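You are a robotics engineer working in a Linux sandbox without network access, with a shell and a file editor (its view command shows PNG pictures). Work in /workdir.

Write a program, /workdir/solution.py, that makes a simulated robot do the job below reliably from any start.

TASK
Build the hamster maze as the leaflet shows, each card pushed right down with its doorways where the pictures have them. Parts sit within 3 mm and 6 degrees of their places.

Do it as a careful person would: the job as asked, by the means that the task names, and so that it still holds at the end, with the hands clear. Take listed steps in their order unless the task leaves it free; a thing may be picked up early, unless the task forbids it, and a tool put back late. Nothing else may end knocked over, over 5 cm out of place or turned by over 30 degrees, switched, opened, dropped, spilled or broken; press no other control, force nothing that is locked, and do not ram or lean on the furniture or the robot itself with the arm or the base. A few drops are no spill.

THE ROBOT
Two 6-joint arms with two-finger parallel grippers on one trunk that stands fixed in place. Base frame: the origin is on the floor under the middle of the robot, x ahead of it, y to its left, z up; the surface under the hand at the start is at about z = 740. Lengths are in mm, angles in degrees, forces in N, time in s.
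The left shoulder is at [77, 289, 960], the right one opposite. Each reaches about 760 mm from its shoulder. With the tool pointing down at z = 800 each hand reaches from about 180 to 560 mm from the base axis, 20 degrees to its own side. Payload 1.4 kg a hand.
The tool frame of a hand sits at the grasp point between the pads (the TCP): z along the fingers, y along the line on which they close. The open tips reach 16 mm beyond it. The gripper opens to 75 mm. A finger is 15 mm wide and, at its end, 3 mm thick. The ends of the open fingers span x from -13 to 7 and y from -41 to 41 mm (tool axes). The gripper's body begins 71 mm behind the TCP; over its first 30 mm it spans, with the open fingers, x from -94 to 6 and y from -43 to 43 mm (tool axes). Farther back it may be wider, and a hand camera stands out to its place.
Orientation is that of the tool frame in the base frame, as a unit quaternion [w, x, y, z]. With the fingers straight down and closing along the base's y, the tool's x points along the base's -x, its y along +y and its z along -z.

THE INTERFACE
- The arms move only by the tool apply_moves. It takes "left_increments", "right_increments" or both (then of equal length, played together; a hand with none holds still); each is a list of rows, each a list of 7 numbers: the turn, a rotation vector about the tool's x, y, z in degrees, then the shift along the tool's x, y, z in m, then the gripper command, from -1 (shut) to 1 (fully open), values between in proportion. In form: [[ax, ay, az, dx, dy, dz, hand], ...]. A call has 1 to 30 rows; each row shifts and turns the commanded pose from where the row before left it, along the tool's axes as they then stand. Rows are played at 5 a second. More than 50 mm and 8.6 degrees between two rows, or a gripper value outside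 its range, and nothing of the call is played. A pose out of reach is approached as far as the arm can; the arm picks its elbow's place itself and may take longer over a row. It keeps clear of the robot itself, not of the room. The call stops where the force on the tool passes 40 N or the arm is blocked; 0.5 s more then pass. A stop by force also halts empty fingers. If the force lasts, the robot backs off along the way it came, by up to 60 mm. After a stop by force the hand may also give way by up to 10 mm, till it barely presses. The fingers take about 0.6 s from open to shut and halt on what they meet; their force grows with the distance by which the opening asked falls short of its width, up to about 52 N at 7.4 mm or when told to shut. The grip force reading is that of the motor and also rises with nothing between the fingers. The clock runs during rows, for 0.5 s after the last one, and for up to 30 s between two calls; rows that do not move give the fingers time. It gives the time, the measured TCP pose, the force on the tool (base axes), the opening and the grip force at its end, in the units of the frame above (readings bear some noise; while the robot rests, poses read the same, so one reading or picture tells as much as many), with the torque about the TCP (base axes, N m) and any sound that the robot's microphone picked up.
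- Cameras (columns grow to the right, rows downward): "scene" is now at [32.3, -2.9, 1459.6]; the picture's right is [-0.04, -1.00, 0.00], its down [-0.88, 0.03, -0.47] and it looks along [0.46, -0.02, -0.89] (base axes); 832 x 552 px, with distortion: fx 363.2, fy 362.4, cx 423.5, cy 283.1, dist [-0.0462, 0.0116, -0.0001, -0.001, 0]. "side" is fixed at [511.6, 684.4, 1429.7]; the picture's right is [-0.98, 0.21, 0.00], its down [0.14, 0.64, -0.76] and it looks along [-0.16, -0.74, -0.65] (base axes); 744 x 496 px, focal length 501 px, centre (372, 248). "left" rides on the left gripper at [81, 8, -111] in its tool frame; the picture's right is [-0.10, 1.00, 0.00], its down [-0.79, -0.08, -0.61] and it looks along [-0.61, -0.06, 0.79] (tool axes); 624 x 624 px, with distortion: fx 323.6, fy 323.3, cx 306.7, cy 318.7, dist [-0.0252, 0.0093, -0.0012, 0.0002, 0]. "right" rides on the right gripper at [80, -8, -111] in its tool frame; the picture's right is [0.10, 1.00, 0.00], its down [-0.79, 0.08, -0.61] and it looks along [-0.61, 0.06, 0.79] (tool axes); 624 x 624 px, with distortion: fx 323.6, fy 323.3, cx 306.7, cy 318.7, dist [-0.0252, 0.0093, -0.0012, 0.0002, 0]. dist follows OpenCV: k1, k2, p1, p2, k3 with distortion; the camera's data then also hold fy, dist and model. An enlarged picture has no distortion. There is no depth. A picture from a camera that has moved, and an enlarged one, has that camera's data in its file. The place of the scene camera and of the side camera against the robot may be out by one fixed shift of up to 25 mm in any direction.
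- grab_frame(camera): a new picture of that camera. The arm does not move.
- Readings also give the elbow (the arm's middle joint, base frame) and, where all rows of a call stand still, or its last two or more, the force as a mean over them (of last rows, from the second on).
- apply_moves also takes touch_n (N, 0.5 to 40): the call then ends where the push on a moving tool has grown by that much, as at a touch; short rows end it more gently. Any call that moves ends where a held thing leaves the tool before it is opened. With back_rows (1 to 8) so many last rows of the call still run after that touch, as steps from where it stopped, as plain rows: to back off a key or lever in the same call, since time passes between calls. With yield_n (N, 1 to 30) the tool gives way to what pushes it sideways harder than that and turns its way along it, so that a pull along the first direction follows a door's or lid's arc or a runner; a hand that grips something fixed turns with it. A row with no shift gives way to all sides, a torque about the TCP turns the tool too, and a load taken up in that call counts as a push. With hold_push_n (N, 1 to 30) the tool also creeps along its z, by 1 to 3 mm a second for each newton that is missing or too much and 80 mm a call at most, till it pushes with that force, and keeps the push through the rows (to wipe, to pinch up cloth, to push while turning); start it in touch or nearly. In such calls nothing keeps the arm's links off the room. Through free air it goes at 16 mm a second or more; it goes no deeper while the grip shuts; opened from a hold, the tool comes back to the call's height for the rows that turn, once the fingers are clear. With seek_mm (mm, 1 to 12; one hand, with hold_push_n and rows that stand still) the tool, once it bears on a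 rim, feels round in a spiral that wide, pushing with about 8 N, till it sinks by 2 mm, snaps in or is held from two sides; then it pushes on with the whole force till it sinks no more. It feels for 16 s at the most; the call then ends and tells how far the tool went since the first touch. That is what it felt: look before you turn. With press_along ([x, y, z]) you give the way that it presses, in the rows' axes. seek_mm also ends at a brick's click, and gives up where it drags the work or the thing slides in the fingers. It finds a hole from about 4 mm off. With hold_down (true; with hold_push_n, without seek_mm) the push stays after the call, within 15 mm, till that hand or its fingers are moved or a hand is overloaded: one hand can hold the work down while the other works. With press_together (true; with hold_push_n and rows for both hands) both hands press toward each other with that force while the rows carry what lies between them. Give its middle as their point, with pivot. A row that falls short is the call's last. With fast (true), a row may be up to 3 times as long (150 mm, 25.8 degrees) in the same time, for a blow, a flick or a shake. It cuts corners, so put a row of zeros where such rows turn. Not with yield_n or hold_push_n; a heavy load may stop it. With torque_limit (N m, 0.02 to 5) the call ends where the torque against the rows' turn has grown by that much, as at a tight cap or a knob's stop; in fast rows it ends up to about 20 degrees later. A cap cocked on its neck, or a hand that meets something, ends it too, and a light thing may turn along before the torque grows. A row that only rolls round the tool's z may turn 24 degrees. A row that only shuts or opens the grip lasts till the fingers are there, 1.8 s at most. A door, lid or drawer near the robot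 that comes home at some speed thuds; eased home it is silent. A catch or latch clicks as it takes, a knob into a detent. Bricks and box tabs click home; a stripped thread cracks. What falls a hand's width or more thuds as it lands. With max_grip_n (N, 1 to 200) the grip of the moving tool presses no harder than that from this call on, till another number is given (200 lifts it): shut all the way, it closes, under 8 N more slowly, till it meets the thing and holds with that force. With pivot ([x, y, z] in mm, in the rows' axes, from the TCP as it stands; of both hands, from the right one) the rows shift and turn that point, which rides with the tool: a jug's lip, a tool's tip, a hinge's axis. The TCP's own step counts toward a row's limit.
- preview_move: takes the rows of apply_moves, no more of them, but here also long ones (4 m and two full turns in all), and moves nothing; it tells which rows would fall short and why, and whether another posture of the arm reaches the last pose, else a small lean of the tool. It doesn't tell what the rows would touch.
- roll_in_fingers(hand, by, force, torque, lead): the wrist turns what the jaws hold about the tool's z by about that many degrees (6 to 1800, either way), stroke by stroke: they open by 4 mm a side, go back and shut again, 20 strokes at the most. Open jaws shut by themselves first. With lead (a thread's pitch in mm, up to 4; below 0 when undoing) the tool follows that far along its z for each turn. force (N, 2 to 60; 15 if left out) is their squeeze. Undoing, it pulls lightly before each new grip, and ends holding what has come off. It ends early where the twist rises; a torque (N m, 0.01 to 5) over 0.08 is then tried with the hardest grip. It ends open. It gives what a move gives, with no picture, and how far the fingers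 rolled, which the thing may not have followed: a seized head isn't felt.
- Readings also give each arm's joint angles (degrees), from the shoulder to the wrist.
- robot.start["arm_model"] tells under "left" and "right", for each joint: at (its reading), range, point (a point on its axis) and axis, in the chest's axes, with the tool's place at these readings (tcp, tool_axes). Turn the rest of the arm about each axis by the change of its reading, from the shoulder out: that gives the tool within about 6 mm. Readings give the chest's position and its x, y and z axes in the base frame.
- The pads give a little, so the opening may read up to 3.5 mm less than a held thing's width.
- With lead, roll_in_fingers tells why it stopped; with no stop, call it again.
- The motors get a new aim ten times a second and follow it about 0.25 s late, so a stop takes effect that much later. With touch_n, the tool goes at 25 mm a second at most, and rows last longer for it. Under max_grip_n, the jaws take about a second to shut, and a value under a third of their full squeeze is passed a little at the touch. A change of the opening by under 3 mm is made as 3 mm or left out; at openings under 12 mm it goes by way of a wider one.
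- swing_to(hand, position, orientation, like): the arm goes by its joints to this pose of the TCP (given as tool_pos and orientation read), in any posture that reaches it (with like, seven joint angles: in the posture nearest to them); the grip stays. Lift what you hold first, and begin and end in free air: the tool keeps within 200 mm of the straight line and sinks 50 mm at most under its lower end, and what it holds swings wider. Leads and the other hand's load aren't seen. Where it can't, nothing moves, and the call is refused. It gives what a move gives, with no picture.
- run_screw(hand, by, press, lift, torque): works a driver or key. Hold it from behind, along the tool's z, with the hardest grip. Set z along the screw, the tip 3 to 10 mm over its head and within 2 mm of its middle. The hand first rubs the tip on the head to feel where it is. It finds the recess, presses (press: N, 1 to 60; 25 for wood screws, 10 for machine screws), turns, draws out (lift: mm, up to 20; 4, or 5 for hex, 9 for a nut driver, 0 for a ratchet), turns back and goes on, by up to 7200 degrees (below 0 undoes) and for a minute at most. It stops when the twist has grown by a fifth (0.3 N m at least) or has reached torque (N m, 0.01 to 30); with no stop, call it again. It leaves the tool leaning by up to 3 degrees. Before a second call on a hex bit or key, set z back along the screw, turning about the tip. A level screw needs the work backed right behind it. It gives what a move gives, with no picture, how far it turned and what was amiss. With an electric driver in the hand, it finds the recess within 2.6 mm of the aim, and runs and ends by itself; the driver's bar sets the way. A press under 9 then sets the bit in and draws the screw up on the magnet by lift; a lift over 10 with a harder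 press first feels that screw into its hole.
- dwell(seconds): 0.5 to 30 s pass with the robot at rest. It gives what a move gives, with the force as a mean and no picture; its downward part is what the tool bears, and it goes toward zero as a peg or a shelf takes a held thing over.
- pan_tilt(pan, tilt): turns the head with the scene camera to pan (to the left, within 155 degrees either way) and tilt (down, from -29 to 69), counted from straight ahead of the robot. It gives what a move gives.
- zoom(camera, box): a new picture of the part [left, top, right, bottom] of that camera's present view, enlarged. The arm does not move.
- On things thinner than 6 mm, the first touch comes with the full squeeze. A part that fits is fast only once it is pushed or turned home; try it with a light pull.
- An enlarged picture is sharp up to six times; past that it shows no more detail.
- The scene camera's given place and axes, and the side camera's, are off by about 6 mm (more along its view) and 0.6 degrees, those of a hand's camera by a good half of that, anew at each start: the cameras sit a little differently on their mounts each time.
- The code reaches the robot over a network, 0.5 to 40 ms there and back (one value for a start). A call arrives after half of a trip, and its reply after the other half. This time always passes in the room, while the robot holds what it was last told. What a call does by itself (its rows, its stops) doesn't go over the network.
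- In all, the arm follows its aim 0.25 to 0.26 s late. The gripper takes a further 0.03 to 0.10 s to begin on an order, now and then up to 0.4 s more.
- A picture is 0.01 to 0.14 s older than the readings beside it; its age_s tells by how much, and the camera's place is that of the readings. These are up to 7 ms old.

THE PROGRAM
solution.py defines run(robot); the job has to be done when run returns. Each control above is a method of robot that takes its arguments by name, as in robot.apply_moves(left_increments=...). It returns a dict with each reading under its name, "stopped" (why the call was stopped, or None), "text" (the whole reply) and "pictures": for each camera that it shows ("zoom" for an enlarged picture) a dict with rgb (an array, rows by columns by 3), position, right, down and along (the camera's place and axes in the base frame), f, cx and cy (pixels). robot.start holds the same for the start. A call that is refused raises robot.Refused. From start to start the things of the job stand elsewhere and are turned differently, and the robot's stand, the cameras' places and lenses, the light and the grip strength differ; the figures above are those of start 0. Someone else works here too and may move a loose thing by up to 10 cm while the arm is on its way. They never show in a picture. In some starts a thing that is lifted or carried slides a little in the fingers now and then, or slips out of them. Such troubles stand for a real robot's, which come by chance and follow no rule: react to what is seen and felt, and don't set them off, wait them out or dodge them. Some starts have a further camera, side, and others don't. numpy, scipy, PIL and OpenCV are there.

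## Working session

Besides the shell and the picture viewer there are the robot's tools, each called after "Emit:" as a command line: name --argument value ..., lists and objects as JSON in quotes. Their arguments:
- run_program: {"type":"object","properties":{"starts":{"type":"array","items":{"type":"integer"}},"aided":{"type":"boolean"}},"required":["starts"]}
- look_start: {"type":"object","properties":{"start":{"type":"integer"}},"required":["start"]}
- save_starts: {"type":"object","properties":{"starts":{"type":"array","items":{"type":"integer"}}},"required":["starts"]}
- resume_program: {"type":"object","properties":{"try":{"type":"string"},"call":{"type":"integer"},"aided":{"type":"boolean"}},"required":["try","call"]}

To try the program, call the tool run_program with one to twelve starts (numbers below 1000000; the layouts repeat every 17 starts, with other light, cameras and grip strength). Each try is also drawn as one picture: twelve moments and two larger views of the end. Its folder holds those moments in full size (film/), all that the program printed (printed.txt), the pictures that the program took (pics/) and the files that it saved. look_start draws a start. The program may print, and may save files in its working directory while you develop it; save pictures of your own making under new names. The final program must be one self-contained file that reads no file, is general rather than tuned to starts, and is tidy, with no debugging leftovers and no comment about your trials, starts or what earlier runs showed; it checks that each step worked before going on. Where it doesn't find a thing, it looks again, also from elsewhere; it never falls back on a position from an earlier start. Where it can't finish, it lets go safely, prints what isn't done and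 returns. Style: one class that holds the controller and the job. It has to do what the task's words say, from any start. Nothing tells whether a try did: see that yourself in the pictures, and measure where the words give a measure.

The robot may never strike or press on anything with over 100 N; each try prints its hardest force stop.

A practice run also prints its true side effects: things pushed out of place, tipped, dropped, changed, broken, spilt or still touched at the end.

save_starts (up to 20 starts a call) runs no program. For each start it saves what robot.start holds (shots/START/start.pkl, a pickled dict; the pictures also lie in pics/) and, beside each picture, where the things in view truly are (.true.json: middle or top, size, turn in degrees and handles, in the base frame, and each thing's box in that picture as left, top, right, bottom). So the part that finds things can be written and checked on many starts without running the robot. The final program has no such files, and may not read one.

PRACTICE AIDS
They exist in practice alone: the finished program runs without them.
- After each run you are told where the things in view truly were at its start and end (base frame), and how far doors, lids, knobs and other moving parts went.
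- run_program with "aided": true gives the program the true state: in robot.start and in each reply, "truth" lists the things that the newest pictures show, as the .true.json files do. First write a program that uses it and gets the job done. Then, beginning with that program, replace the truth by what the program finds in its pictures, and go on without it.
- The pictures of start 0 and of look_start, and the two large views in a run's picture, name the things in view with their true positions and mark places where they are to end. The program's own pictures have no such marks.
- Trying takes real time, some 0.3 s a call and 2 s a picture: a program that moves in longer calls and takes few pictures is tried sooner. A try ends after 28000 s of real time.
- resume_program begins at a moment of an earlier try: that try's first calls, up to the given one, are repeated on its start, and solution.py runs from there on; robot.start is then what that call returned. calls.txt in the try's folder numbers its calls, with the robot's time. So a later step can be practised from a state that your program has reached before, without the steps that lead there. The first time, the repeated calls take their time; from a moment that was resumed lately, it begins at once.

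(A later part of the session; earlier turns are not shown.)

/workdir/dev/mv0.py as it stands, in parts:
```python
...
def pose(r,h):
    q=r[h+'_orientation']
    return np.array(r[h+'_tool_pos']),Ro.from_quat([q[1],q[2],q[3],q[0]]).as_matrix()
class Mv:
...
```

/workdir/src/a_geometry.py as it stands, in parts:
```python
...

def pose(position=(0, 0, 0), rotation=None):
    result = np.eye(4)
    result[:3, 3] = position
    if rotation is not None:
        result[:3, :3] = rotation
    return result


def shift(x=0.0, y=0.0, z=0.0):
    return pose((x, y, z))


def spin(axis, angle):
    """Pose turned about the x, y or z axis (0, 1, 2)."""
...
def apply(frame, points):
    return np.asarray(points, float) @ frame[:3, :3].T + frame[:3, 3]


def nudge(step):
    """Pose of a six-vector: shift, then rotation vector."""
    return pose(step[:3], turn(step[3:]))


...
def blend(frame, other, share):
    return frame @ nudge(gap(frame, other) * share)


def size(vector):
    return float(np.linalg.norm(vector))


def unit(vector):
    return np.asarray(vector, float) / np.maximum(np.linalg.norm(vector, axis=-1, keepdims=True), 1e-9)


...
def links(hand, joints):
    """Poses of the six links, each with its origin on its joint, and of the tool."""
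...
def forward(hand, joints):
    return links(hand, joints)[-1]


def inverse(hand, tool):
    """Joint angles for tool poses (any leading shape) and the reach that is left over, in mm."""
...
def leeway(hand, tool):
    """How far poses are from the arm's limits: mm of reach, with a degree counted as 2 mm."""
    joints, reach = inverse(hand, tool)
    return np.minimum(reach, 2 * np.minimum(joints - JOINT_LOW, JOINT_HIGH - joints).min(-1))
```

View /tmp/a.png

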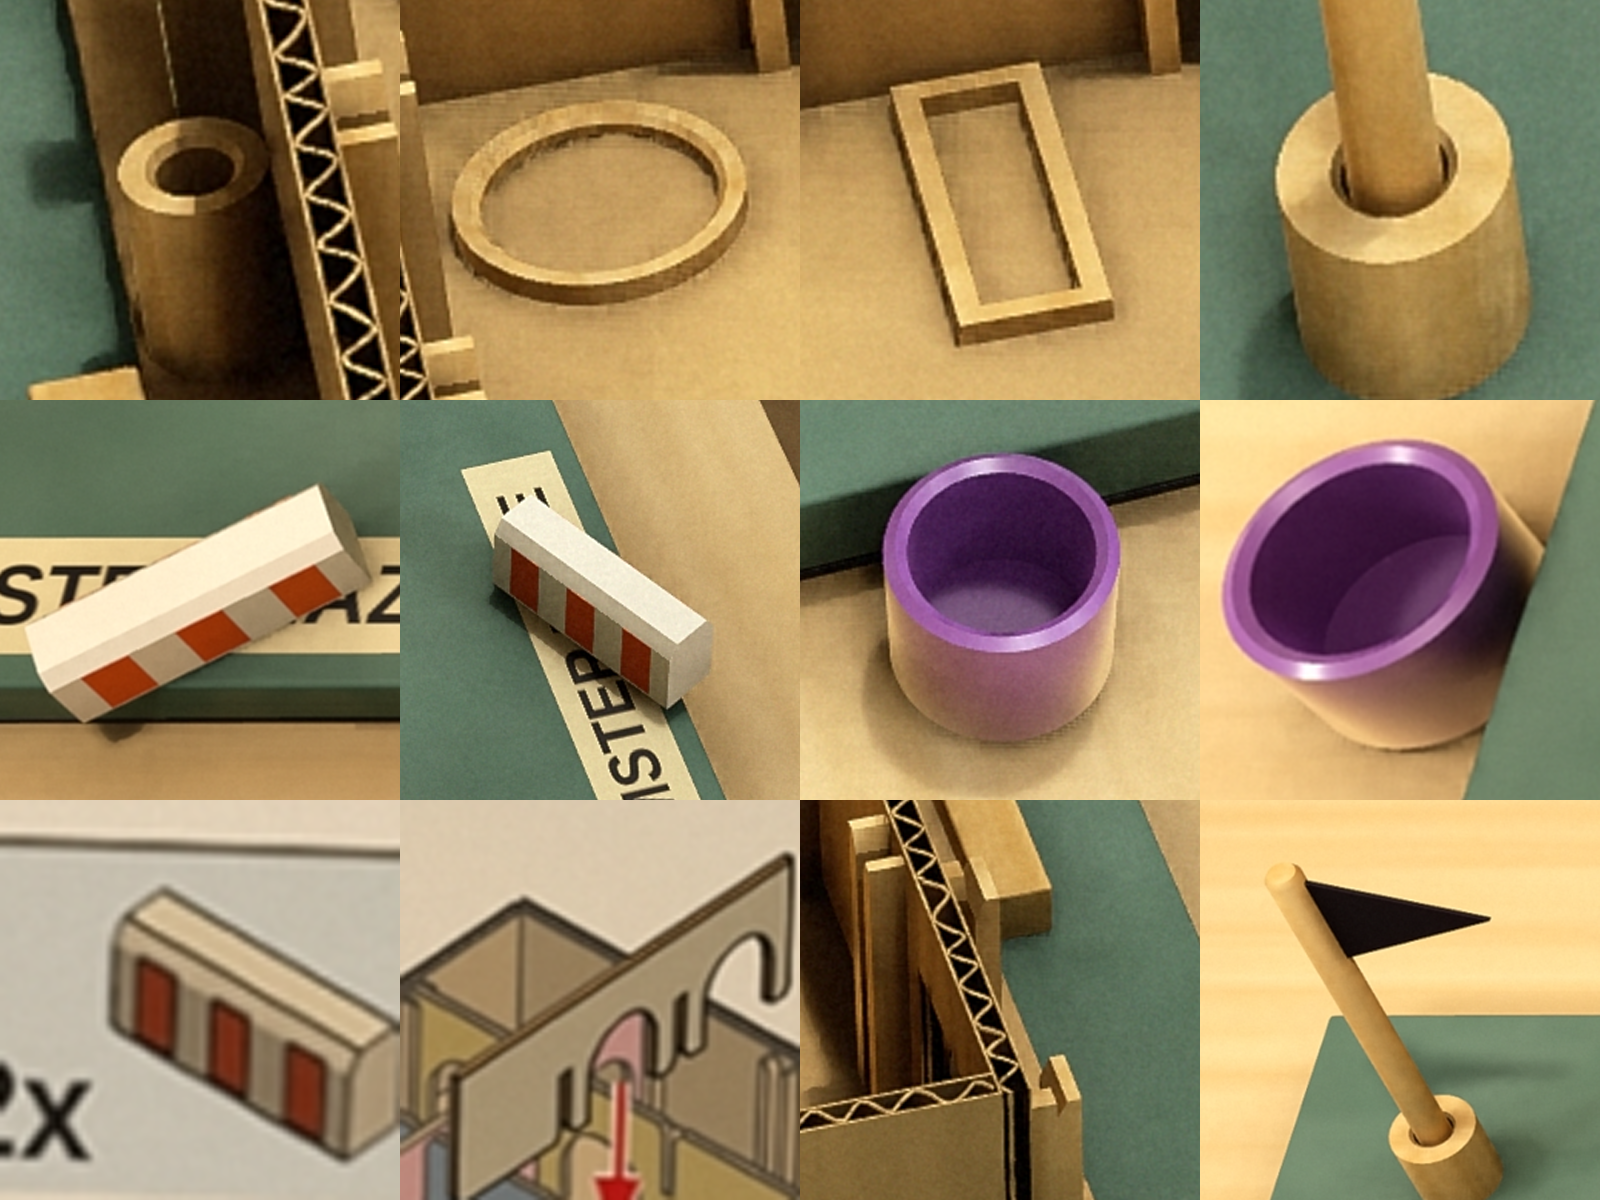

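```bash
cd /workdir/src; cat > b_model.py <<'E'

# ---------------------------------------------------------------- shapes
# A shape has boxes (middles, axes, halves), which hide and block, and edge samples (points, runs,
# radii), which are looked for in pictures. A sample with a radius lies on a cylinder's outline.


def shape(boxes=(), lines=(), spacing=4.0):
    """boxes: (corner, opposite corner[, pose]); lines: (start, end[, radius])."""
    middles, axes, halves, points, runs, radii = [], [], [], [], [], []
    for low, high, *frame in boxes:
        frame = frame[0] if frame else np.eye(4)
        middles.append(apply(frame, np.add(low, high) / 2))
        axes.append(frame[:3, :3])
        halves.append(np.abs(np.subtract(high, low)) / 2)
    for start, end, *radius in lines:
        run = np.subtract(end, start)
        count = max(1, round(size(run) / spacing))
        points.extend(start + np.outer((np.arange(count) + 0.5) / count, run))
        runs.extend([unit(run)] * count)
        radii.extend((radius or [0]) * count)
    return Bag(middles=np.reshape(middles, (-1, 3)), axes=np.reshape(axes, (-1, 3, 3)),
               halves=np.reshape(halves, (-1, 3)), points=np.reshape(points, (-1, 3)),
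               runs=np.reshape(runs, (-1, 3)), radii=np.array(radii, float))


def moved(frame, body):
    return Bag(middles=apply(frame, body.middles), axes=frame[:3, :3] @ body.axes, halves=body.halves,
               points=apply(frame, body.points), runs=body.runs @ frame[:3, :3].T, radii=body.radii)


def joined(bodies):
    bodies = [shape(), *bodies]
    return Bag(**{key: np.concatenate([vars(body)[key] for body in bodies]) for key in vars(bodies[0])})


def chain(corners):
    return list(zip(corners, corners[1:]))


def rectangle(x0, x1, y0, y1, z):
    return chain([(x0, y0, z), (x1, y0, z), (x1, y1, z), (x0, y1, z), (x0, y0, z)])


def circle(x, y, radius, z, count=24):
    angles = np.linspace(0, 2 * np.pi, count + 1)
    return chain([(x + radius * np.cos(a), y + radius * np.sin(a), z) for a in angles])


def block_lines(low, high):
    (x0, y0, z0), (x1, y1, z1) = low, high
    uprights = [((x, y, z0), (x, y, z1)) for x in (x0, x1) for y in (y0, y1)]
    return rectangle(x0, x1, y0, y1, z0) + rectangle(x0, x1, y0, y1, z1) + uprights


def blocks(boxes):
    return shape(boxes, [line for box in boxes for line in block_lines(*box)])


def post(x, y, radius, z0, z1):
    """An upright cylinder: boxes within it, and its outline."""
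    a, b = radius * np.cos(np.radians(15)), radius * np.sin(np.radians(15))
    boxes = [((-a, -b, z0), (a, b, z1), shift(x, y) @ spin(2, angle)) for angle in range(0, 180, 30)]
    return shape(boxes, [((x, y, z0), (x, y, z1), side * radius) for side in (1, -1)], 3)


FLOOR, WALL_TOP, TABLE = 6.0, 62.0, -17.0
SOCKET = (104.5, -30.0)
RING = (62.0, -93.0)


def maze_shape():
    boxes = [((-114, -127, 0), (114, 127, FLOOR))]
    lines = rectangle(-95.6, 95.6, -126.6, 126.6, WALL_TOP) + rectangle(-91.5, 91.5, -122.4, 122.4, WALL_TOP)
    lines += rectangle(-91, 91, -122, 122, FLOOR) + block_lines(*boxes[0])
    lines += circle(*RING, 19.15, 9.55) + circle(*RING, 16.65, 9.55)
    lines += circle(*SOCKET, 8.2, 33.5, 12) + circle(*SOCKET, 5.6, 33.5, 12)
    rails = []
    for s in (1, -1):
        boxes += [((s * 91, -127, FLOOR), (s * 96, 127, WALL_TOP)), ((-96, s * 122, FLOOR), (96, s * 127, WALL_TOP))]
        lines += rectangle(-10, 10, s * 67, s * 119, 9.55) + rectangle(-6.7, 6.7, s * 70.3, s * 115.7, 9.55)
        for t in (1, -1):
            ribs = [((s * 91, y + t * 2.35, FLOOR), (s * 85, y + t * 6.45, 55)) for y in (-62, 0, 62)]
            ribs += [((x + t * 2.35, s * 122, FLOOR), (x + t * 6.45, s * 116, 55)) for x in (-31, 31)]
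            lines += [line for rib in ribs for line in block_lines(*rib)[8:]]
            for y in (-62, 0, 62):
                lines += rectangle(s * 91, s * 85, y + t * 4.1, y + t * 6.45, 60)
            for x in (-31, 31):
                lines += rectangle(x + t * 4.1, x + t * 6.45, s * 122, s * 116, 60)
            boxes += [(low, (*high[:2], 60)) for low, high in ribs]
            boxes += [((t * 6.7, s * 67, FLOOR), (t * 10, s * 119, 9.55)),
                      ((-10, s * 93 + t * 22.7, FLOOR), (10, s * 93 + t * 26, 9.55)),
                      ((s * 96, t * 25 - s * 93, FLOOR), (s * 101, t * 30 - s * 93, 54))]
            rails.append(((s * 101, t * 19.5 - s * 93, FLOOR), (s * 105, t * 30 - s * 93, 54)))
    return joined([shape(boxes, lines), blocks(rails), post(*SOCKET, 8.2, FLOOR, 33.5)])


def board_shape():
    boxes = []
    for s in (1, -1):
        boxes += [((s * 114.7, -24, 0), (s * 126.5, 24, 9.6)), ((-24, s * 127.7, 0), (24, s * 139.4, 9.6))]
        boxes += [((-100, y + s * 2.4, 0), (130, y + s * 7.4, 10.5)) for y in (190, 252)]
        boxes += [((-50, y + s * 2.4, 0), (120, y + s * 7.4, 10.5)) for y in (-180, -232, -284)]
        boxes += [((x + s * 2.4, -365, 0), (x + s * 7.4, -325, 10.5)) for x in (0, 75)]
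    lines = rectangle(-150, 150, -390, 390, 0) + rectangle(-145, -127, 250, 370, 0) + circle(100, 345, 10.4, 20.2, 12)
    return joined([shape([((-150, -390, TABLE), (150, 390, 0))], lines), blocks(boxes), post(100, 345, 10.4, 0, 20.2)])


def card_shape(half, height, doors=(), top_slits=(), low_slits=()):
    """A card with its origin in the middle of its lower edge, x along it and z up."""
    lower = [[(x - 18, 0)] + [(x - 18 * np.cos(a), 18 + 18 * np.sin(a)) for a in np.linspace(0, np.pi, 13)]
             + [(x + 18, 0)] for x in doors]
    lower += [[(x - 2.5, 0), (x - 2.5, 28.3), (x + 2.5, 28.3), (x + 2.5, 0)] for x in low_slits]
    upper = [[(x + 4, height), (x + 2.5, height - 4), (x + 2.5, 27.5), (x - 2.5, 27.5), (x - 2.5, height - 4),
              (x - 4, height)] for x in sorted(top_slits, reverse=True)]
    corners = [(-half, 0), *sum(sorted(lower), []), (half, 0), (half, height), *sum(upper, []),
               (-half, height), (-half, 0)]
    lines = [line for y in (-2, 2) for line in chain([(x, y, z) for x, z in corners])]
    lines += [((x, -2, z), (x, 2, z)) for x in (-half, half) for z in (0, height)]
    return shape([((-half, -2, 0), (half, 2, height))], lines)


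def hurdle_shape():
    profile = [(-6, 0), (6, 0), (6, 15), (3.5, 18), (-3.5, 18), (-6, 15), (-6, 0)]
    lines = [line for x in (-22, 22) for line in chain([(x, y, z) for y, z in profile])]
    lines += [((-22, y, z), (22, y, z)) for y, z in profile[1:]]
    for y, x in itertools.product((-6.1, 6.1), (-14.5, 0, 14.5)):
        lines += chain([(x - 4, y, 1), (x - 4, y, 14), (x + 4, y, 14), (x + 4, y, 1)])
    return shape([((-22, -6, 0), (22, 6, 15)), ((-22, -3.5, 0), (22, 3.5, 18)), ((-22, -4.8, 0), (22, 4.8, 16.5))],
                 lines, 2.5)


def cup_shape():
    lines = circle(0, 0, 15.3, 21, 36) + circle(0, 0, 12.4, 22, 36) + circle(0, 0, 15.3, 0.3, 36)
    return joined([post(0, 0, 15.3, 0.5, 21), shape(lines=lines)])


def flag_shape():
    pennant = shape([((4, -0.5, 92), (22, 0.5, 106)), ((22, -0.5, 97), (40, 0.5, 101))],
                    chain([(4, 0, 112), (40, 0, 99), (4, 0, 86)]), 3)
    return joined([post(0, 0, 4, 0, 115), pennant, shape(lines=circle(0, 0, 4, 0.3, 8))])


# A finger's outline from its tip upward: z, x of its back, thickness. Its front lies at x = 7.
FINGER = np.array([(16, -5, 2.5), (8, -12, 4), (0, -19, 5.5), (-10, -29, 8.5), (-20, -39, 12), (-28, -48, 15.5),
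                   (-35, -57, 19), (-45, -77, 24), (-51, -94, 27), (-68, -94, 27)])
PALM = [((-94, -45, -87), (7, 45, -62)), ((-94, -29, -150), (-14, 29, -87))]
CAMERA_MOUNT = [((-14, -10, -128), (72, 10, -118)), ((70, -22, -138), (102, 22, -104))]


def hand_shape(width):
    boxes = [((back, s * width / 2, z0), (7, s * (width / 2 + thick), z1))
             for s in (1, -1) for (z0, _, _), (z1, back, thick) in zip(FINGER, FINGER[1:])]
    return shape(boxes + PALM)


def hand_points(width):
    """Points on the skin of the hand, in its tool frame."""
    lines = [line for box in PALM + CAMERA_MOUNT for line in block_lines(*box)]
    fingers = []
    for s in (1, -1):
        rings = [[(x, s * (width / 2 + depth), z) for x, depth in ((7, 0), (7, thick), (back, thick), (back, 0), (7, 0))]
                 for z, back, thick in FINGER]
        fingers += [line for rail in list(zip(*rings))[:4] for line in chain(rail)]
        fingers += chain(rings[0]) + [(ring[1], ring[2]) for ring in rings[1:-1:2]]
    return np.vstack([shape(lines=fingers, spacing=6).points, shape(lines=lines, spacing=16).points])


def arm_shape(hand, joints):
    frames = links(hand, joints)
    return shape([((-50, -50, -40), (50, 50, 310), frames[1]), ((-40, -45, -10), (290, 45, 105), frames[2]),
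                  ((-45, -45, -110), (75, 45, 40), frames[3])] + [(*box, frames[6]) for box in CAMERA_MOUNT])


def distances(points, body):
    """Distance of each point from the nearest box of a shape, below zero inside one."""
    flat = points.reshape(-1, 3)
    result = np.full(len(flat), 1e3)
    low, high = flat.min(0) - 30, flat.max(0) + 30
    extents = np.einsum("nij,nj->ni", np.abs(body.axes), body.halves)
    for k in np.nonzero(((body.middles + extents > low) & (body.middles - extents < high)).all(1))[0]:
        over = np.abs((flat - body.middles[k]) @ body.axes[k]) - body.halves[k]
        outside = np.maximum(over, 0)
        distance = np.sqrt(np.einsum("ij,ij->i", outside, outside))
        inside = distance == 0
        distance[inside] = over[inside].max(1)
        np.minimum(result, distance, out=result)
    return result.reshape(points.shape[:-1])


def hidden(eye, points, body, grow=-0.15):
    """Which points a shape hides from the eye."""
    result = np.zeros(len(points), bool)
    rays = (points - eye).T
    with np.errstate(divide="ignore", invalid="ignore"):
        for middle, axes, half in zip(body.middles, body.axes, body.halves + grow):
            origin, slope = ((eye - middle) @ axes)[:, None], 1 / (axes.T @ rays)
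            first, second = (-half[:, None] - origin) * slope, (half[:, None] - origin) * slope
            enter, leave = np.minimum(first, second).max(0), np.maximum(first, second).min(0)
            result |= (enter < leave) & (enter < 1) & (leave > 0)
    return result

E
cat > c_vision.py <<'E'

# ---------------------------------------------------------------- pictures


def make_view(picture):
    """A picture with its lens; camera is the camera's pose, and screen what stands in its way."""
    left, _, right = np.linalg.svd(np.transpose([picture["right"], picture["down"], picture["along"]]))
    rgb = np.asarray(picture["rgb"], np.float32)
    return Bag(rgb=rgb, smooth=cv2.GaussianBlur(rgb, (0, 0), 0.7), camera=pose(picture["position"], left @ right),
               focal=np.array([picture["f"], picture.get("fy", picture["f"])]), screen=shape(),
               centre=np.array([picture["cx"], picture["cy"]]), lens=np.array(picture.get("dist", [0] * 5), float))


def pixels(view, local):
    """Pixels of points given in the camera's axes."""
    depth = np.maximum(local[..., 2], 1e-3)
    x, y = np.clip(local[..., 0] / depth, -2, 2), np.clip(local[..., 1] / depth, -2, 2)
    k1, k2, p1, p2, k3 = view.lens
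    r = x * x + y * y
    gain = 1 + r * (k1 + r * (k2 + r * k3))
    bent = [x * gain + 2 * p1 * x * y + p2 * (r + 2 * x * x), y * gain + p1 * (r + 2 * y * y) + 2 * p2 * x * y]
    return np.stack(bent, -1) * view.focal + view.centre


def project(view, points):
    return pixels(view, apply(inv(view.camera), points))


def rays(view, spots):
    matrix = np.array([[view.focal[0], 0, view.centre[0]], [0, view.focal[1], view.centre[1]], [0, 0, 1]])
    flat = cv2.undistortPoints(np.reshape(spots, (-1, 1, 2)).astype(float), matrix, view.lens)[:, 0]
    return unit(np.c_[flat, np.ones(len(flat))] @ view.camera[:3, :3].T)


def on_level(view, spots, z):
    """Where the rays through pixels meet a level plane."""
    eye, along = view.camera[:3, 3], rays(view, spots)
    return eye + along * ((z - eye[2]) / np.minimum(along[:, 2], -1e-3))[:, None]


def within(view, spots, margin=4):
    return ((spots > margin) & (spots < np.array(view.rgb.shape[1::-1]) - 1 - margin)).all(-1)


def sample(image, spots):
    """Values of an image between its pixels."""
    flat = spots.reshape(-1, 2).astype(np.float32)
    padded = np.resize(flat, (len(flat) // 1024 + 1, 1024, 2))
    values = cv2.remap(image, padded, None, cv2.INTER_LINEAR, borderMode=cv2.BORDER_REPLICATE)
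    return values.reshape(-1, *image.shape[2:])[:len(flat)].reshape(spots.shape[:-1] + image.shape[2:])


def in_sight(view, body, frame, limit=1500):
    """Edge samples of a shape at a pose that the view shows: points and runs in the shape's frame."""
    eye = apply(inv(frame), view.camera[:3, 3])
    sight = unit(body.points - eye)
    across = np.cross(body.runs, sight)
    points = body.points + unit(across) * body.radii[:, None]
    chosen = np.nonzero(within(view, project(view, apply(frame, points))) & (np.linalg.norm(across, axis=1) > 0.2))[0]
    chosen = chosen[~hidden(view.camera[:3, 3], apply(frame, points[chosen]), view.screen, 0)]
    chosen = chosen[~hidden(eye, points[chosen], body)]
    if len(chosen) > limit:
        chosen = chosen[np.linspace(0, len(chosen) - 1, limit).astype(int)]
    return points[chosen], body.runs[chosen]


def traces(view, frame, points, runs):
    """Pixels of edge samples, and the normals of their edges in the picture."""
    spots = project(view, apply(frame, points))
    along = unit(project(view, apply(frame, points + runs * 0.5)) - spots)
    return spots, along[:, ::-1] * [1, -1]


def find_steps(view, spots, normals, reach):
    """Offsets along the normals to the likeliest step in colour, and how clear each is (0 to 1)."""
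    offsets = np.arange(-np.ceil(reach) - 2, np.ceil(reach) + 2.1, 0.5 if reach < 5 else 1)
    step = offsets[1] - offsets[0]
    grid = (spots[:, None, None] + normals[:, None, None] * offsets[:, None, None]
            + (normals[:, ::-1] * [1, -1])[:, None, None] * np.arange(-2, 3)[:, None])
    profile = sample(view.smooth, grid).mean(2)
    span = round(1 / step)
    change = profile[:, 2 * span:] - profile[:, :-2 * span]
    level = (profile[:, 2 * span:] + profile[:, :-2 * span]).mean(2) / 2
    strength = np.linalg.norm(change, axis=2) / np.sqrt(level + 15)
    offsets = offsets[span + 1:-span - 1]
    before, here, after = strength[:, :-2], strength[:, 1:-1], strength[:, 2:]
    peaks = (here > before) & (here >= after) & (np.abs(offsets) <= reach)
    clear = peaks * np.clip((here - 0.5) / 2.5, 0, 1)
    best = np.argmax(clear * here**0.3 * np.exp(-(offsets / reach)**2), 1)
    rows = np.arange(len(spots))
    before, here, after = before[rows, best], here[rows, best], after[rows, best]
    fine = np.clip((before - after) / (2 * (before + after - 2 * here) - 1e-9), -0.5, 0.5)
    return offsets[best] + fine * step, clear[rows, best]


def fit_edges(views, body, start, spread, reaches, pivot=(0, 0, 0), limit=1500):
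    """Fit a shape's pose to the edges in pictures.

    spread is the doubt about the starting pose (three shifts, three turns about the pivot, in the shape's
    axes), and reaches are the search widths in pixels, round by round. Gives the pose, the share and
    number of edge samples that were found in place, and the doubt that is left.
    """
    anchor, step = start @ pose(pivot), np.zeros(6)
    prior = np.diag(1 / np.square(spread))
    frame, seen, last = start, [], np.full(6, np.inf)
    for reach in reaches:
        if np.abs(step - last).max() > 1:
            seen, last = [in_sight(view, body, frame, limit) for view in views], step.copy()
        slopes, misses, weights = [np.zeros((0, 6))], [np.zeros(0)], [np.zeros(0)]
        trials = [anchor @ nudge(step + 0.01 * axis) @ inv(pose(pivot)) for axis in np.eye(6)]
        for view, (points, runs) in zip(views, seen):
            if len(points):
                spots, normals = traces(view, frame, points, runs)
                offsets, clear = find_steps(view, spots, normals, reach)
                moves = np.array([project(view, apply(trial, points)) - spots for trial in trials])
                slopes.append(np.einsum("knj,nj->nk", moves, normals) / 0.01)
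                misses.append(offsets)
                weights.append(clear)
        slopes, misses, weights = np.vstack(slopes), np.concatenate(misses), np.concatenate(weights)
        change, scale = np.zeros(6), max(0.5, reach / 4)
        for width in (3 * scale, 2 * scale, scale, scale):
            trust = weights / (1 + ((misses - slopes @ change) / width)**2)**2 / (2 * scale)**2
            normal = slopes.T @ (slopes * trust[:, None]) + prior
            change = np.linalg.solve(normal, slopes.T @ (trust * misses) - prior @ step)
        step = step + change
        frame = anchor @ nudge(step) @ inv(pose(pivot))
    found = np.minimum(1, 2 * weights) * (np.abs(misses - slopes @ change) < 1)
    return Bag(pose=frame, share=found.sum() / max(1, len(found)), count=found.sum(), step=step,
               doubt=np.sqrt(np.diag(np.linalg.inv(normal))))


def edge_maps(view, width):
    """For six directions of the normal, how near each pixel lies to such an edge (1 on it)."""
    dx, dy = (cv2.Sobel(view.smooth, cv2.CV_32F, *order) / 4 for order in ((1, 0), (0, 1)))
    xx, xy, yy = (cv2.blur((a * b).sum(2), (5, 5)) for a, b in ((dx, dx), (dx, dy), (dy, dy)))
    direction = np.arctan2(2 * xy, xx - yy) / 2
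    strong = np.hypot(2 * xy, xx - yy) / (view.smooth.mean(2) + 15) > 4
    maps = []
    for k in range(6):
        aligned = np.cos(2 * (direction - k * np.pi / 6)) > 0.6
        distance = cv2.distanceTransform((~(strong & aligned)).astype(np.uint8), cv2.DIST_L2, 3)
        maps.append(np.exp(-(np.minimum(distance, 50) / width)**2))
    return np.array(maps)


def rank_poses(view, body, start, trials, width):
    """Trial poses near a start, ordered by how well the shape's edges then meet the picture's."""
    points, runs = in_sight(view, body, start, 350)
    if not len(points):
        return [start]
    normals = traces(view, start, points, runs)[1]
    bins = np.round(np.arctan2(normals[:, 1], normals[:, 0]) / (np.pi / 6)).astype(int) % 6
    maps = edge_maps(view, width)
    local = inv(view.camera) @ np.array(trials)
    spots = pixels(view, points @ local[:, :3, :3].transpose(0, 2, 1) + local[:, None, :3, 3])
    inside = within(view, spots, 0)
    column, row = np.moveaxis(np.where(inside[..., None], np.round(spots), 0).astype(int), -1, 0)
    scores = np.where(inside, maps[bins, row, column], 0.3).mean(1)
    return [trials[k] for k in np.argsort(-scores)]


def board_green(rgb):
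    red, green, blue = np.moveaxis(rgb + 4, -1, 0)
    return (green > 1.04 * red) & (green > 0.98 * blue) & (blue > 0.55 * green) & (green < 2 * red) & (green > 25)

E
cd ../dev; cat > lib.py <<'E'
import glob,pickle,json,time,sys
for _f in sorted(glob.glob('/workdir/src/[a-y]_*.py')): exec(compile(open(_f).read(),_f,'exec'))
np.set_printoptions(precision=2,suppress=True,linewidth=190)
def loadpic(path):
    path=path.replace('.png','').replace('.json','')
    d=json.load(open(path+'.json'));d['rgb']=cv2.imread(path+'.png')[:,:,::-1].copy()
    return d
LAY=[(373,-40),(373,60),(473,10),(423,10),(373,-40),(473,60),(473,110),(423,10),(373,60),(523,-40),(373,110),(473,-40),(373,160),(423,60),(423,110),(423,160),(423,160)]
def overlay(view,body,frame,im=None,col=(255,0,255),k=1):
    if im is None: im=cv2.resize(view.rgb[:,:,::-1].astype(np.uint8),None,fx=k,fy=k,interpolation=cv2.INTER_CUBIC)
    P,T=in_sight(view,body,frame,9999)
    if len(P):
      for a,b in zip(project(view,apply(frame,P-T*.7)),project(view,apply(frame,P+T*.7))): cv2.line(im,tuple((((a+.5)*k-.5)*16).astype(int)),tuple((((b+.5)*k-.5)*16).astype(int)),col,1,16,4)
    return im
def sheet(ims,n,path='/tmp/a.png',w=None):
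    if w: ims=[cv2.resize(i,(w,round(w*ims[0].shape[0]/ims[0].shape[1])),interpolation=cv2.INTER_AREA) for i in ims]
    ims=list(ims)+[np.zeros_like(ims[0])]*(-len(ims)%n)
    cv2.imwrite(path,np.vstack([np.hstack(ims[i:i+n]) for i in range(0,len(ims),n)]))
def rpose(r,h):
    q=r[h+'_orientation'];return pose(r[h+'_tool_pos'],Rotation.from_quat([*q[1:],q[0]]).as_matrix())
def fullkit():
    L=[maze_shape(),board_shape()]
    for y,d in((190,(-93,31,93)),(252,(-93,-31,93))): L.append(moved(shift(15,y),card_shape(121,56,d,(-62,0,62))))
    for y,d in((-180,(-62,)),(-232,(-62,62)),(-284,(0,62))): L.append(moved(shift(35,y),card_shape(90,56,d,(),(-31,31))))
    for x in(0,75): L.append(moved(shift(x,-345)@spin(2,-90),card_shape(24,76)))
    L.append(moved(shift(100,345)@spin(2,-90),flag_shape()))
    return joined(L)
def coarse(v,K,F,pivot):
    eye=v.camera
    g=np.arange(-7.5,7.6,1.25)
    tr=[eye@nudge(np.array([0,0,0,a,b,c]))@inv(eye)@F for a in g for b in g for c in np.arange(-6,6.1,2)]
    rk=rank_poses(v,K,F,tr,5);best=None;used=[]
    for T in rk:
        if any(np.abs(gap(T,U)[3:]).max()<1.5 for U in used): continue
        used.append(T)
        f=fit_edges([v],K,T,[15,15,15,3,3,3],[14,10,7,5,3,2,2],apply(inv(F),pivot),700)
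        if best is None or f.share>best.share: best=f;best.n=len(used)
        if len(used)>=5 or best.share>.6: break
    return best
E
cat > t1.py <<'E'
from lib import *
K=fullkit();print(len(K.points),len(K.middles));ims=[]
for s in range(17):
    d=pickle.load(open(f'../shots/{s}/start.pkl','rb'));F=shift(*LAY[s],757)
    for h in('left','right'):
        v=make_view(d['pictures'][h]);T=rpose(d,h);S=hand_shape(75);S.halves=S.halves+2.5;v.screen=moved(T,S)
        t=time.time();f=coarse(v,K,F,T[:3,3]);t=time.time()-t
        true=F@inv(f.pose)@T
        print(s,h,'%.2f %4d'%(f.share,f.count),f.n,gap(T,true),f.doubt,'%.1f'%t)
        if s in(1,4,7): ims.append(overlay(v,K,f.pose))
sheet(ims,3)
E
python3 t1.py
```

```text
8196 87
0 left 0.81  563 1 [-0.62 -5.15  0.1   0.12 -1.9  -1.93] [0.41 0.26 0.24 0.05 0.11 0.03] 0.3
0 right 0.74  518 1 [ 4.04 -4.68  0.99 -1.58  2.38  3.61] [0.45 0.29 0.26 0.05 0.12 0.03] 0.3
1 left 0.85  593 1 [ 6.45  0.14 -4.62 -1.48 -3.16 -2.18] [0.42 0.25 0.26 0.06 0.11 0.03] 0.3
1 right 0.79  554 1 [-2.69 -5.14  1.29 -0.93 -3.53  0.69] [0.57 0.38 0.49 0.1  0.13 0.05] 0.3
2 left 0.84  587 1 [ 2.26  1.62 -4.04 -0.57  0.92 -0.95] [0.5  0.36 0.5  0.07 0.12 0.04] 0.3
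2 right 0.84  586 1 [-1.27  1.44  3.84 -0.62  0.31 -1.82] [0.49 0.41 0.59 0.09 0.12 0.04] 0.3
3 left 0.63  439 1 [-5.58 -4.26  1.93 -0.64 -1.57  2.11] [0.61 0.61 1.06 0.12 0.13 0.06] 0.3
3 right 0.81  569 1 [-3.29  0.26  7.01 -2.51 -1.94 -3.35] [0.52 0.36 0.48 0.08 0.13 0.04] 0.3
4 left 0.80  560 1 [ 0.31  0.07  0.49 -0.51  0.12  0.38] [0.45 0.27 0.34 0.06 0.12 0.03] 0.3
4 right 0.79  553 1 [2.55 0.71 1.44 0.68 0.96 1.04] [0.57 0.34 0.45 0.09 0.13 0.05] 0.3
5 left 0.77  538 1 [-6.29 -9.72 13.76  1.03  2.5  -0.39] [0.8  0.61 0.82 0.11 0.15 0.05] 0.3
5 right 0.80  561 1 [ 1.15 -2.34 -1.83 -0.61 -1.71 -0.33] [0.56 0.43 0.71 0.1  0.14 0.05] 0.3
6 left 0.79  551 1 [ -9.66 -12.64  11.2    3.88   1.64   3.7 ] [1.08 0.76 0.98 0.13 0.16 0.07] 0.3
6 right 0.62  436 1 [-7.25 -3.49  6.45 -0.68 -0.89  3.05] [0.85 0.61 1.3  0.17 0.22 0.07] 0.3
7 left 0.76  530 1 [-2.02 -0.03  4.24  0.35 -0.11  2.49] [0.61 0.42 0.55 0.07 0.14 0.04] 0.3
7 right 0.82  576 1 [ 6.24 -7.2  -2.07  0.12 -5.34  1.21] [0.61 0.43 0.56 0.09 0.13 0.04] 0.3
8 left 0.84  587 1 [-1.52  5.49  5.55 -2.5   0.87 -0.98] [0.43 0.26 0.31 0.06 0.12 0.03] 0.3
8 right 0.79  551 1 [ 0.49 -2.43  3.12 -0.25 -1.65  2.72] [0.58 0.4  0.54 0.11 0.13 0.05] 0.3
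9 left 0.63  441 1 [ -3.9  -12.56  11.61   2.4    1.29   2.66] [1.09 0.58 1.07 0.14 0.2  0.06] 0.3
9 right 0.85  596 1 [ 3.2  -5.06  1.16 -0.31 -3.03  0.41] [0.5  0.43 0.58 0.07 0.1  0.05] 0.3
10 left 0.80  561 1 [ 2.02 -3.67  4.12  0.13  0.89 -2.63] [0.57 0.35 0.45 0.06 0.13 0.04] 0.3
10 right 0.74  516 1 [ 3.29  3.97 -3.09 -1.23  1.44 -0.69] [0.64 0.44 0.63 0.12 0.14 0.05] 0.3
11 left 0.84  586 1 [-1.36 -3.48  6.63  0.85  1.58  2.44] [0.66 0.55 0.98 0.13 0.14 0.05] 0.3
11 right 0.84  589 1 [-2.82  3.35  3.39 -1.34  0.44  0.18] [0.59 0.44 0.63 0.07 0.12 0.05] 0.2
12 left 0.78  549 1 [ 4.56 -1.48 -1.05 -0.83  0.41 -1.02] [0.44 0.25 0.25 0.06 0.11 0.03] 0.3
12 right 0.81  567 1 [ 6.72  2.74 -4.88 -1.62  0.64 -2.59] [0.54 0.38 0.66 0.12 0.11 0.05] 0.3
13 left 0.84  587 1 [ 1.77 -6.8  -8.47  1.87  0.19 -0.93] [0.57 0.5  0.82 0.1  0.12 0.05] 0.3
13 right 0.81  567 1 [ 2.08  5.05  3.18 -0.73  1.14 -0.92] [0.56 0.36 0.59 0.09 0.14 0.04] 0.3
14 left 0.79  551 1 [ 0.28 -0.23  1.55  0.11 -1.61  0.21] [0.43 0.31 0.4  0.06 0.12 0.04] 0.3
14 right 0.73  511 1 [-4.4   0.2   1.07 -3.15 -1.58  0.33] [0.68 0.45 0.81 0.13 0.15 0.06] 0.3
15 left 0.84  590 1 [ 5.5  -9.09 -6.84  2.03  4.95 -2.13] [0.42 0.28 0.42 0.06 0.12 0.03] 0.3
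15 right 0.68  477 1 [-6.24  0.55  9.13  0.25 -3.52  0.03] [0.7  0.53 0.74 0.15 0.15 0.06] 0.3
16 left 0.87  606 1 [-1.39 -1.94 -1.55  0.51 -1.82 -1.39] [0.48 0.34 0.45 0.06 0.12 0.03] 0.3
16 right 0.72  503 1 [-4.39 -1.49  9.96 -0.52 -4.   -4.33] [0.75 0.53 0.91 0.16 0.17 0.06] 0.3
```

View /tmp/a.png

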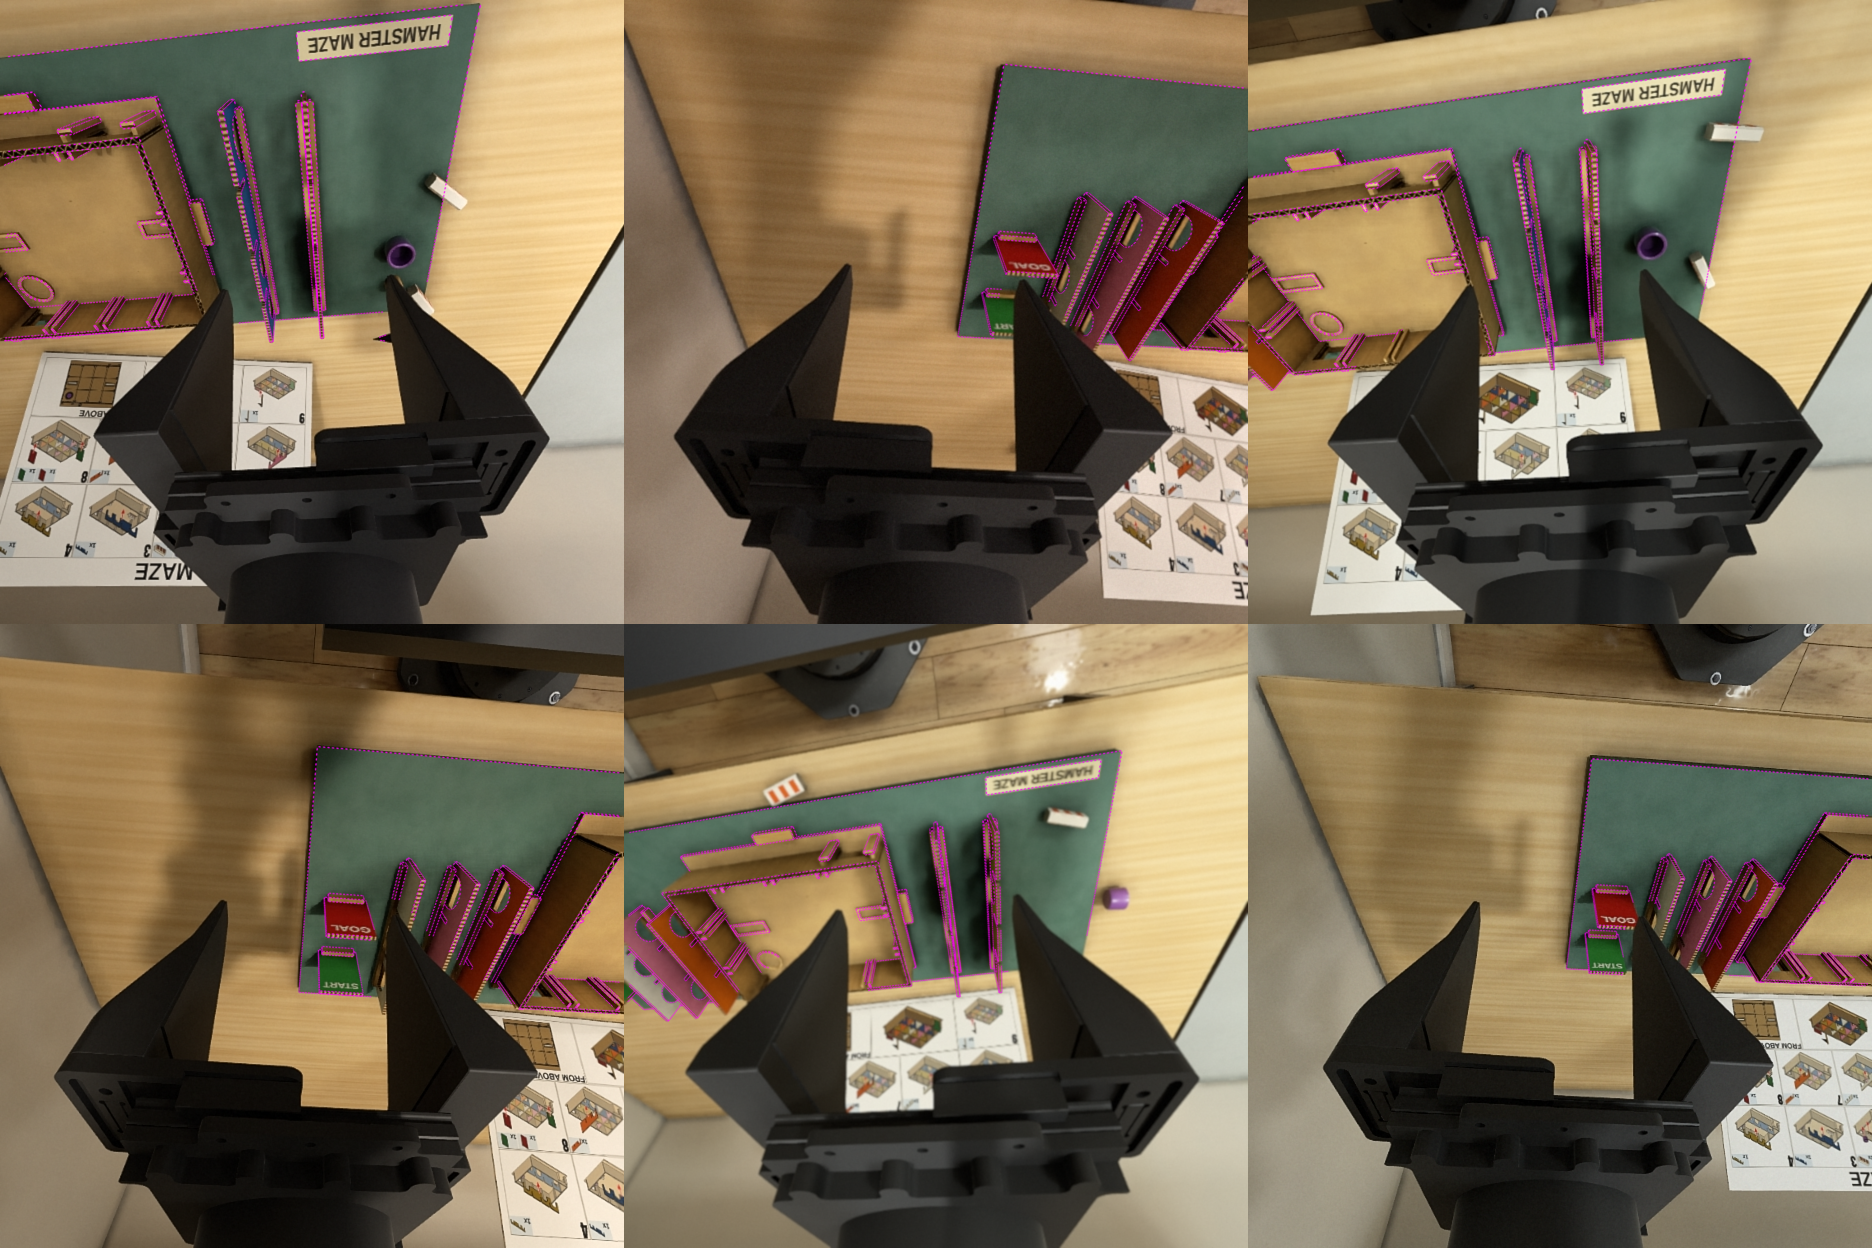

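```bash
cd /workdir; cat > dev/mv1.py <<'E'
from lib import *
class Mv:
    def __init__(s,robot):
        s.robot=robot;s.cmd={h:rpose(robot.start,h) for h in('left','right')};s.g={'left':1,'right':1};s.log=[]
    def path(s,h,poses,g=None,**kw):
        if g is not None: s.g[h]=g
        rows=[];c=s.cmd[h]
        for T in poses:
            d=gap(c,T);rows.append([*map(float,d[3:]),*map(float,d[:3]/1000),s.g[h]]);c=T
        for i in range(0,len(rows),30): r=s.robot.apply_moves(**{h+'_increments':rows[i:i+30]},**kw)
        s.cmd[h]=c;s.r=r
        if r['stopped']: print('STOP',r['stopped'])
        return r
    def go(s,h,T,g=None,step=35,still=0,**kw):
        d=gap(s.cmd[h],T);n=int(max(1,np.ceil(size(d[:3])/step),np.ceil(size(d[3:])/7)))
        return s.path(h,[blend(s.cmd[h],T,(i+1)/n) for i in range(n)]+[T]*still,g,**kw)
    def q(s,h): return np.delete(s.r[h+'_joint angles'],2)
    def snap(s,h,tag=''):
        r=s.robot.grab_frame(camera=h);p=r['pictures'][h]
        s.log.append(dict(h=h,tag=tag,cmd=s.cmd[h],T=rpose(s.r,h),q=s.q(h),w=s.r[h+'_gripper_width'],pic=p,F=s.r[h+'_force']))
E
cat > solution.py <<'E'
import sys; sys.path.insert(0,'/workdir/dev')
from mv1 import *
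def run(robot):
    m=Mv(robot);rng=np.random.default_rng(1)
    for h,sd in(('left',1),('right',-1)):
        home=m.cmd[h]
        m.go(h,home,still=1)
        for g in (1,0,-1):
            m.go(h,home,g,still=4);m.snap(h,'fing')
        n=0
        while n<22:
            T=shift(rng.uniform(300,540),sd*rng.uniform(-60,300),rng.uniform(900,950))@spin(2,rng.uniform(-100,100))@spin(1,rng.uniform(-35,35))@spin(0,rng.uniform(-15,15))@DOWN
            if leeway(h,T)<12 or min(leeway(h,blend(m.cmd[h],T,k/10)) for k in range(10))<3: continue
            n+=1
            m.go(h,T,1,still=2);m.snap(h,'rand')
        T=shift(420,sd*100,880)@DOWN
        m.go(h,T,still=2);q0=inverse(h,T)[0];m.snap(h,'small')
        for j in range(6):
            for a in(3,-3):
                q=q0.copy();q[j]+=a
                m.go(h,forward(h,q),step=10);m.go(h,T,step=10,still=1);m.snap(h,'small')
        m.go(h,shift(z=80)@T)
        m.go(h,home)
    pickle.dump(m.log,open('log.pkl','wb'))
E
```

```text
(no output)
```

Emit:
run_program --starts '[3,7]'

```text
start 3: the program ran to its end; ended at 197 s after 182 calls; force stops 0; side effects: none; picture: runs/006_start3/film.png
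truly, at the start (base frame, mm): striped hurdle middle [283.0, 306.0, 766.0], turned -61.0 degrees; striped hurdle middle [413.0, 229.0, 766.0], turned -27.0 degrees; purple treat cup middle [374.0, 418.0, 751.0], turned 50.0 degrees; blue maze card middle [438.0, 200.0, 785.0], turned 0.0 degrees; yellow maze card middle [438.0, 262.0, 785.0], turned 0.0 degrees; pink maze card middle [458.0, -222.0, 785.0], turned 0.0 degrees; white maze card middle [458.0, -274.0, 785.0], turned 0.0 degrees; orange maze card middle [458.0, -170.0, 785.0], turned 0.0 degrees; green start gate middle [498.0, -335.0, 795.0], turned -90.0 degrees; red goal gate middle [423.0, -335.0, 795.0], turned -90.0 degrees; black maze flag middle [523.0, 337.0, 814.0], turned -90.0 degrees
truly, at the end (base frame, mm): striped hurdle middle [283.0, 306.0, 766.0], turned -61.0 degrees; striped hurdle middle [413.0, 229.0, 766.0], turned -27.0 degrees; purple treat cup middle [374.0, 418.0, 751.0], turned 50.0 degrees; blue maze card middle [438.0, 200.0, 785.0], turned 0.0 degrees; yellow maze card middle [438.0, 262.0, 785.0], turned 0.0 degrees; pink maze card middle [458.0, -222.0, 785.0], turned 0.0 degrees; white maze card middle [458.0, -274.0, 785.0], turned 0.0 degrees; orange maze card middle [458.0, -170.0, 785.0], turned 0.0 degrees; green start gate middle [498.0, -335.0, 795.0], turned -90.0 degrees; red goal gate middle [423.0, -335.0, 795.0], turned -90.0 degrees; black maze flag middle [523.0, 337.0, 814.0], turned -90.0 degrees

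start 7: the program ran to its end; ended at 197 s after 182 calls; force stops 0; side effects: none; picture: runs/006_start7/film.png
truly, at the start (base frame, mm): striped hurdle middle [331.0, 346.0, 766.0], turned -107.0 degrees; striped hurdle middle [259.0, 38.0, 746.0], turned 104.0 degrees; purple treat cup middle [457.0, 429.0, 755.0], turned -5.0 degrees; blue maze card middle [438.0, 200.0, 785.0], turned 0.0 degrees; yellow maze card middle [438.0, 262.0, 785.0], turned 0.0 degrees; pink maze card middle [458.0, -222.0, 785.0], turned 0.0 degrees; white maze card middle [458.0, -274.0, 785.0], turned 0.0 degrees; orange maze card middle [458.0, -170.0, 785.0], turned 0.0 degrees; green start gate middle [498.0, -335.0, 795.0], turned -90.0 degrees; red goal gate middle [423.0, -335.0, 795.0], turned -90.0 degrees; black maze flag middle [523.0, 337.0, 814.0], turned -90.0 degrees; maze base middle [423.0, 10.0, 788.0], turned -90.0 degrees; hamster maze kit board middle [423.0, 10.0, 758.0], turned -90.0 degrees
truly, at the end (base frame, mm): striped hurdle middle [331.0, 346.0, 766.0], turned -107.0 degrees; striped hurdle middle [259.0, 38.0, 746.0], turned 104.0 degrees; purple treat cup middle [457.0, 429.0, 755.0], turned -5.0 degrees; blue maze card middle [438.0, 200.0, 785.0], turned 0.0 degrees; yellow maze card middle [438.0, 262.0, 785.0], turned 0.0 degrees; pink maze card middle [458.0, -222.0, 785.0], turned 0.0 degrees; white maze card middle [458.0, -274.0, 785.0], turned 0.0 degrees; orange maze card middle [458.0, -170.0, 785.0], turned 0.0 degrees; green start gate middle [498.0, -335.0, 795.0], turned -90.0 degrees; red goal gate middle [423.0, -335.0, 795.0], turned -90.0 degrees; black maze flag middle [523.0, 337.0, 814.0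], turned -90.0 degrees; maze base middle [423.0, 10.0, 788.0], turned -90.0 degrees; hamster maze kit board middle [423.0, 10.0, 758.0], turned -90.0 degrees
```

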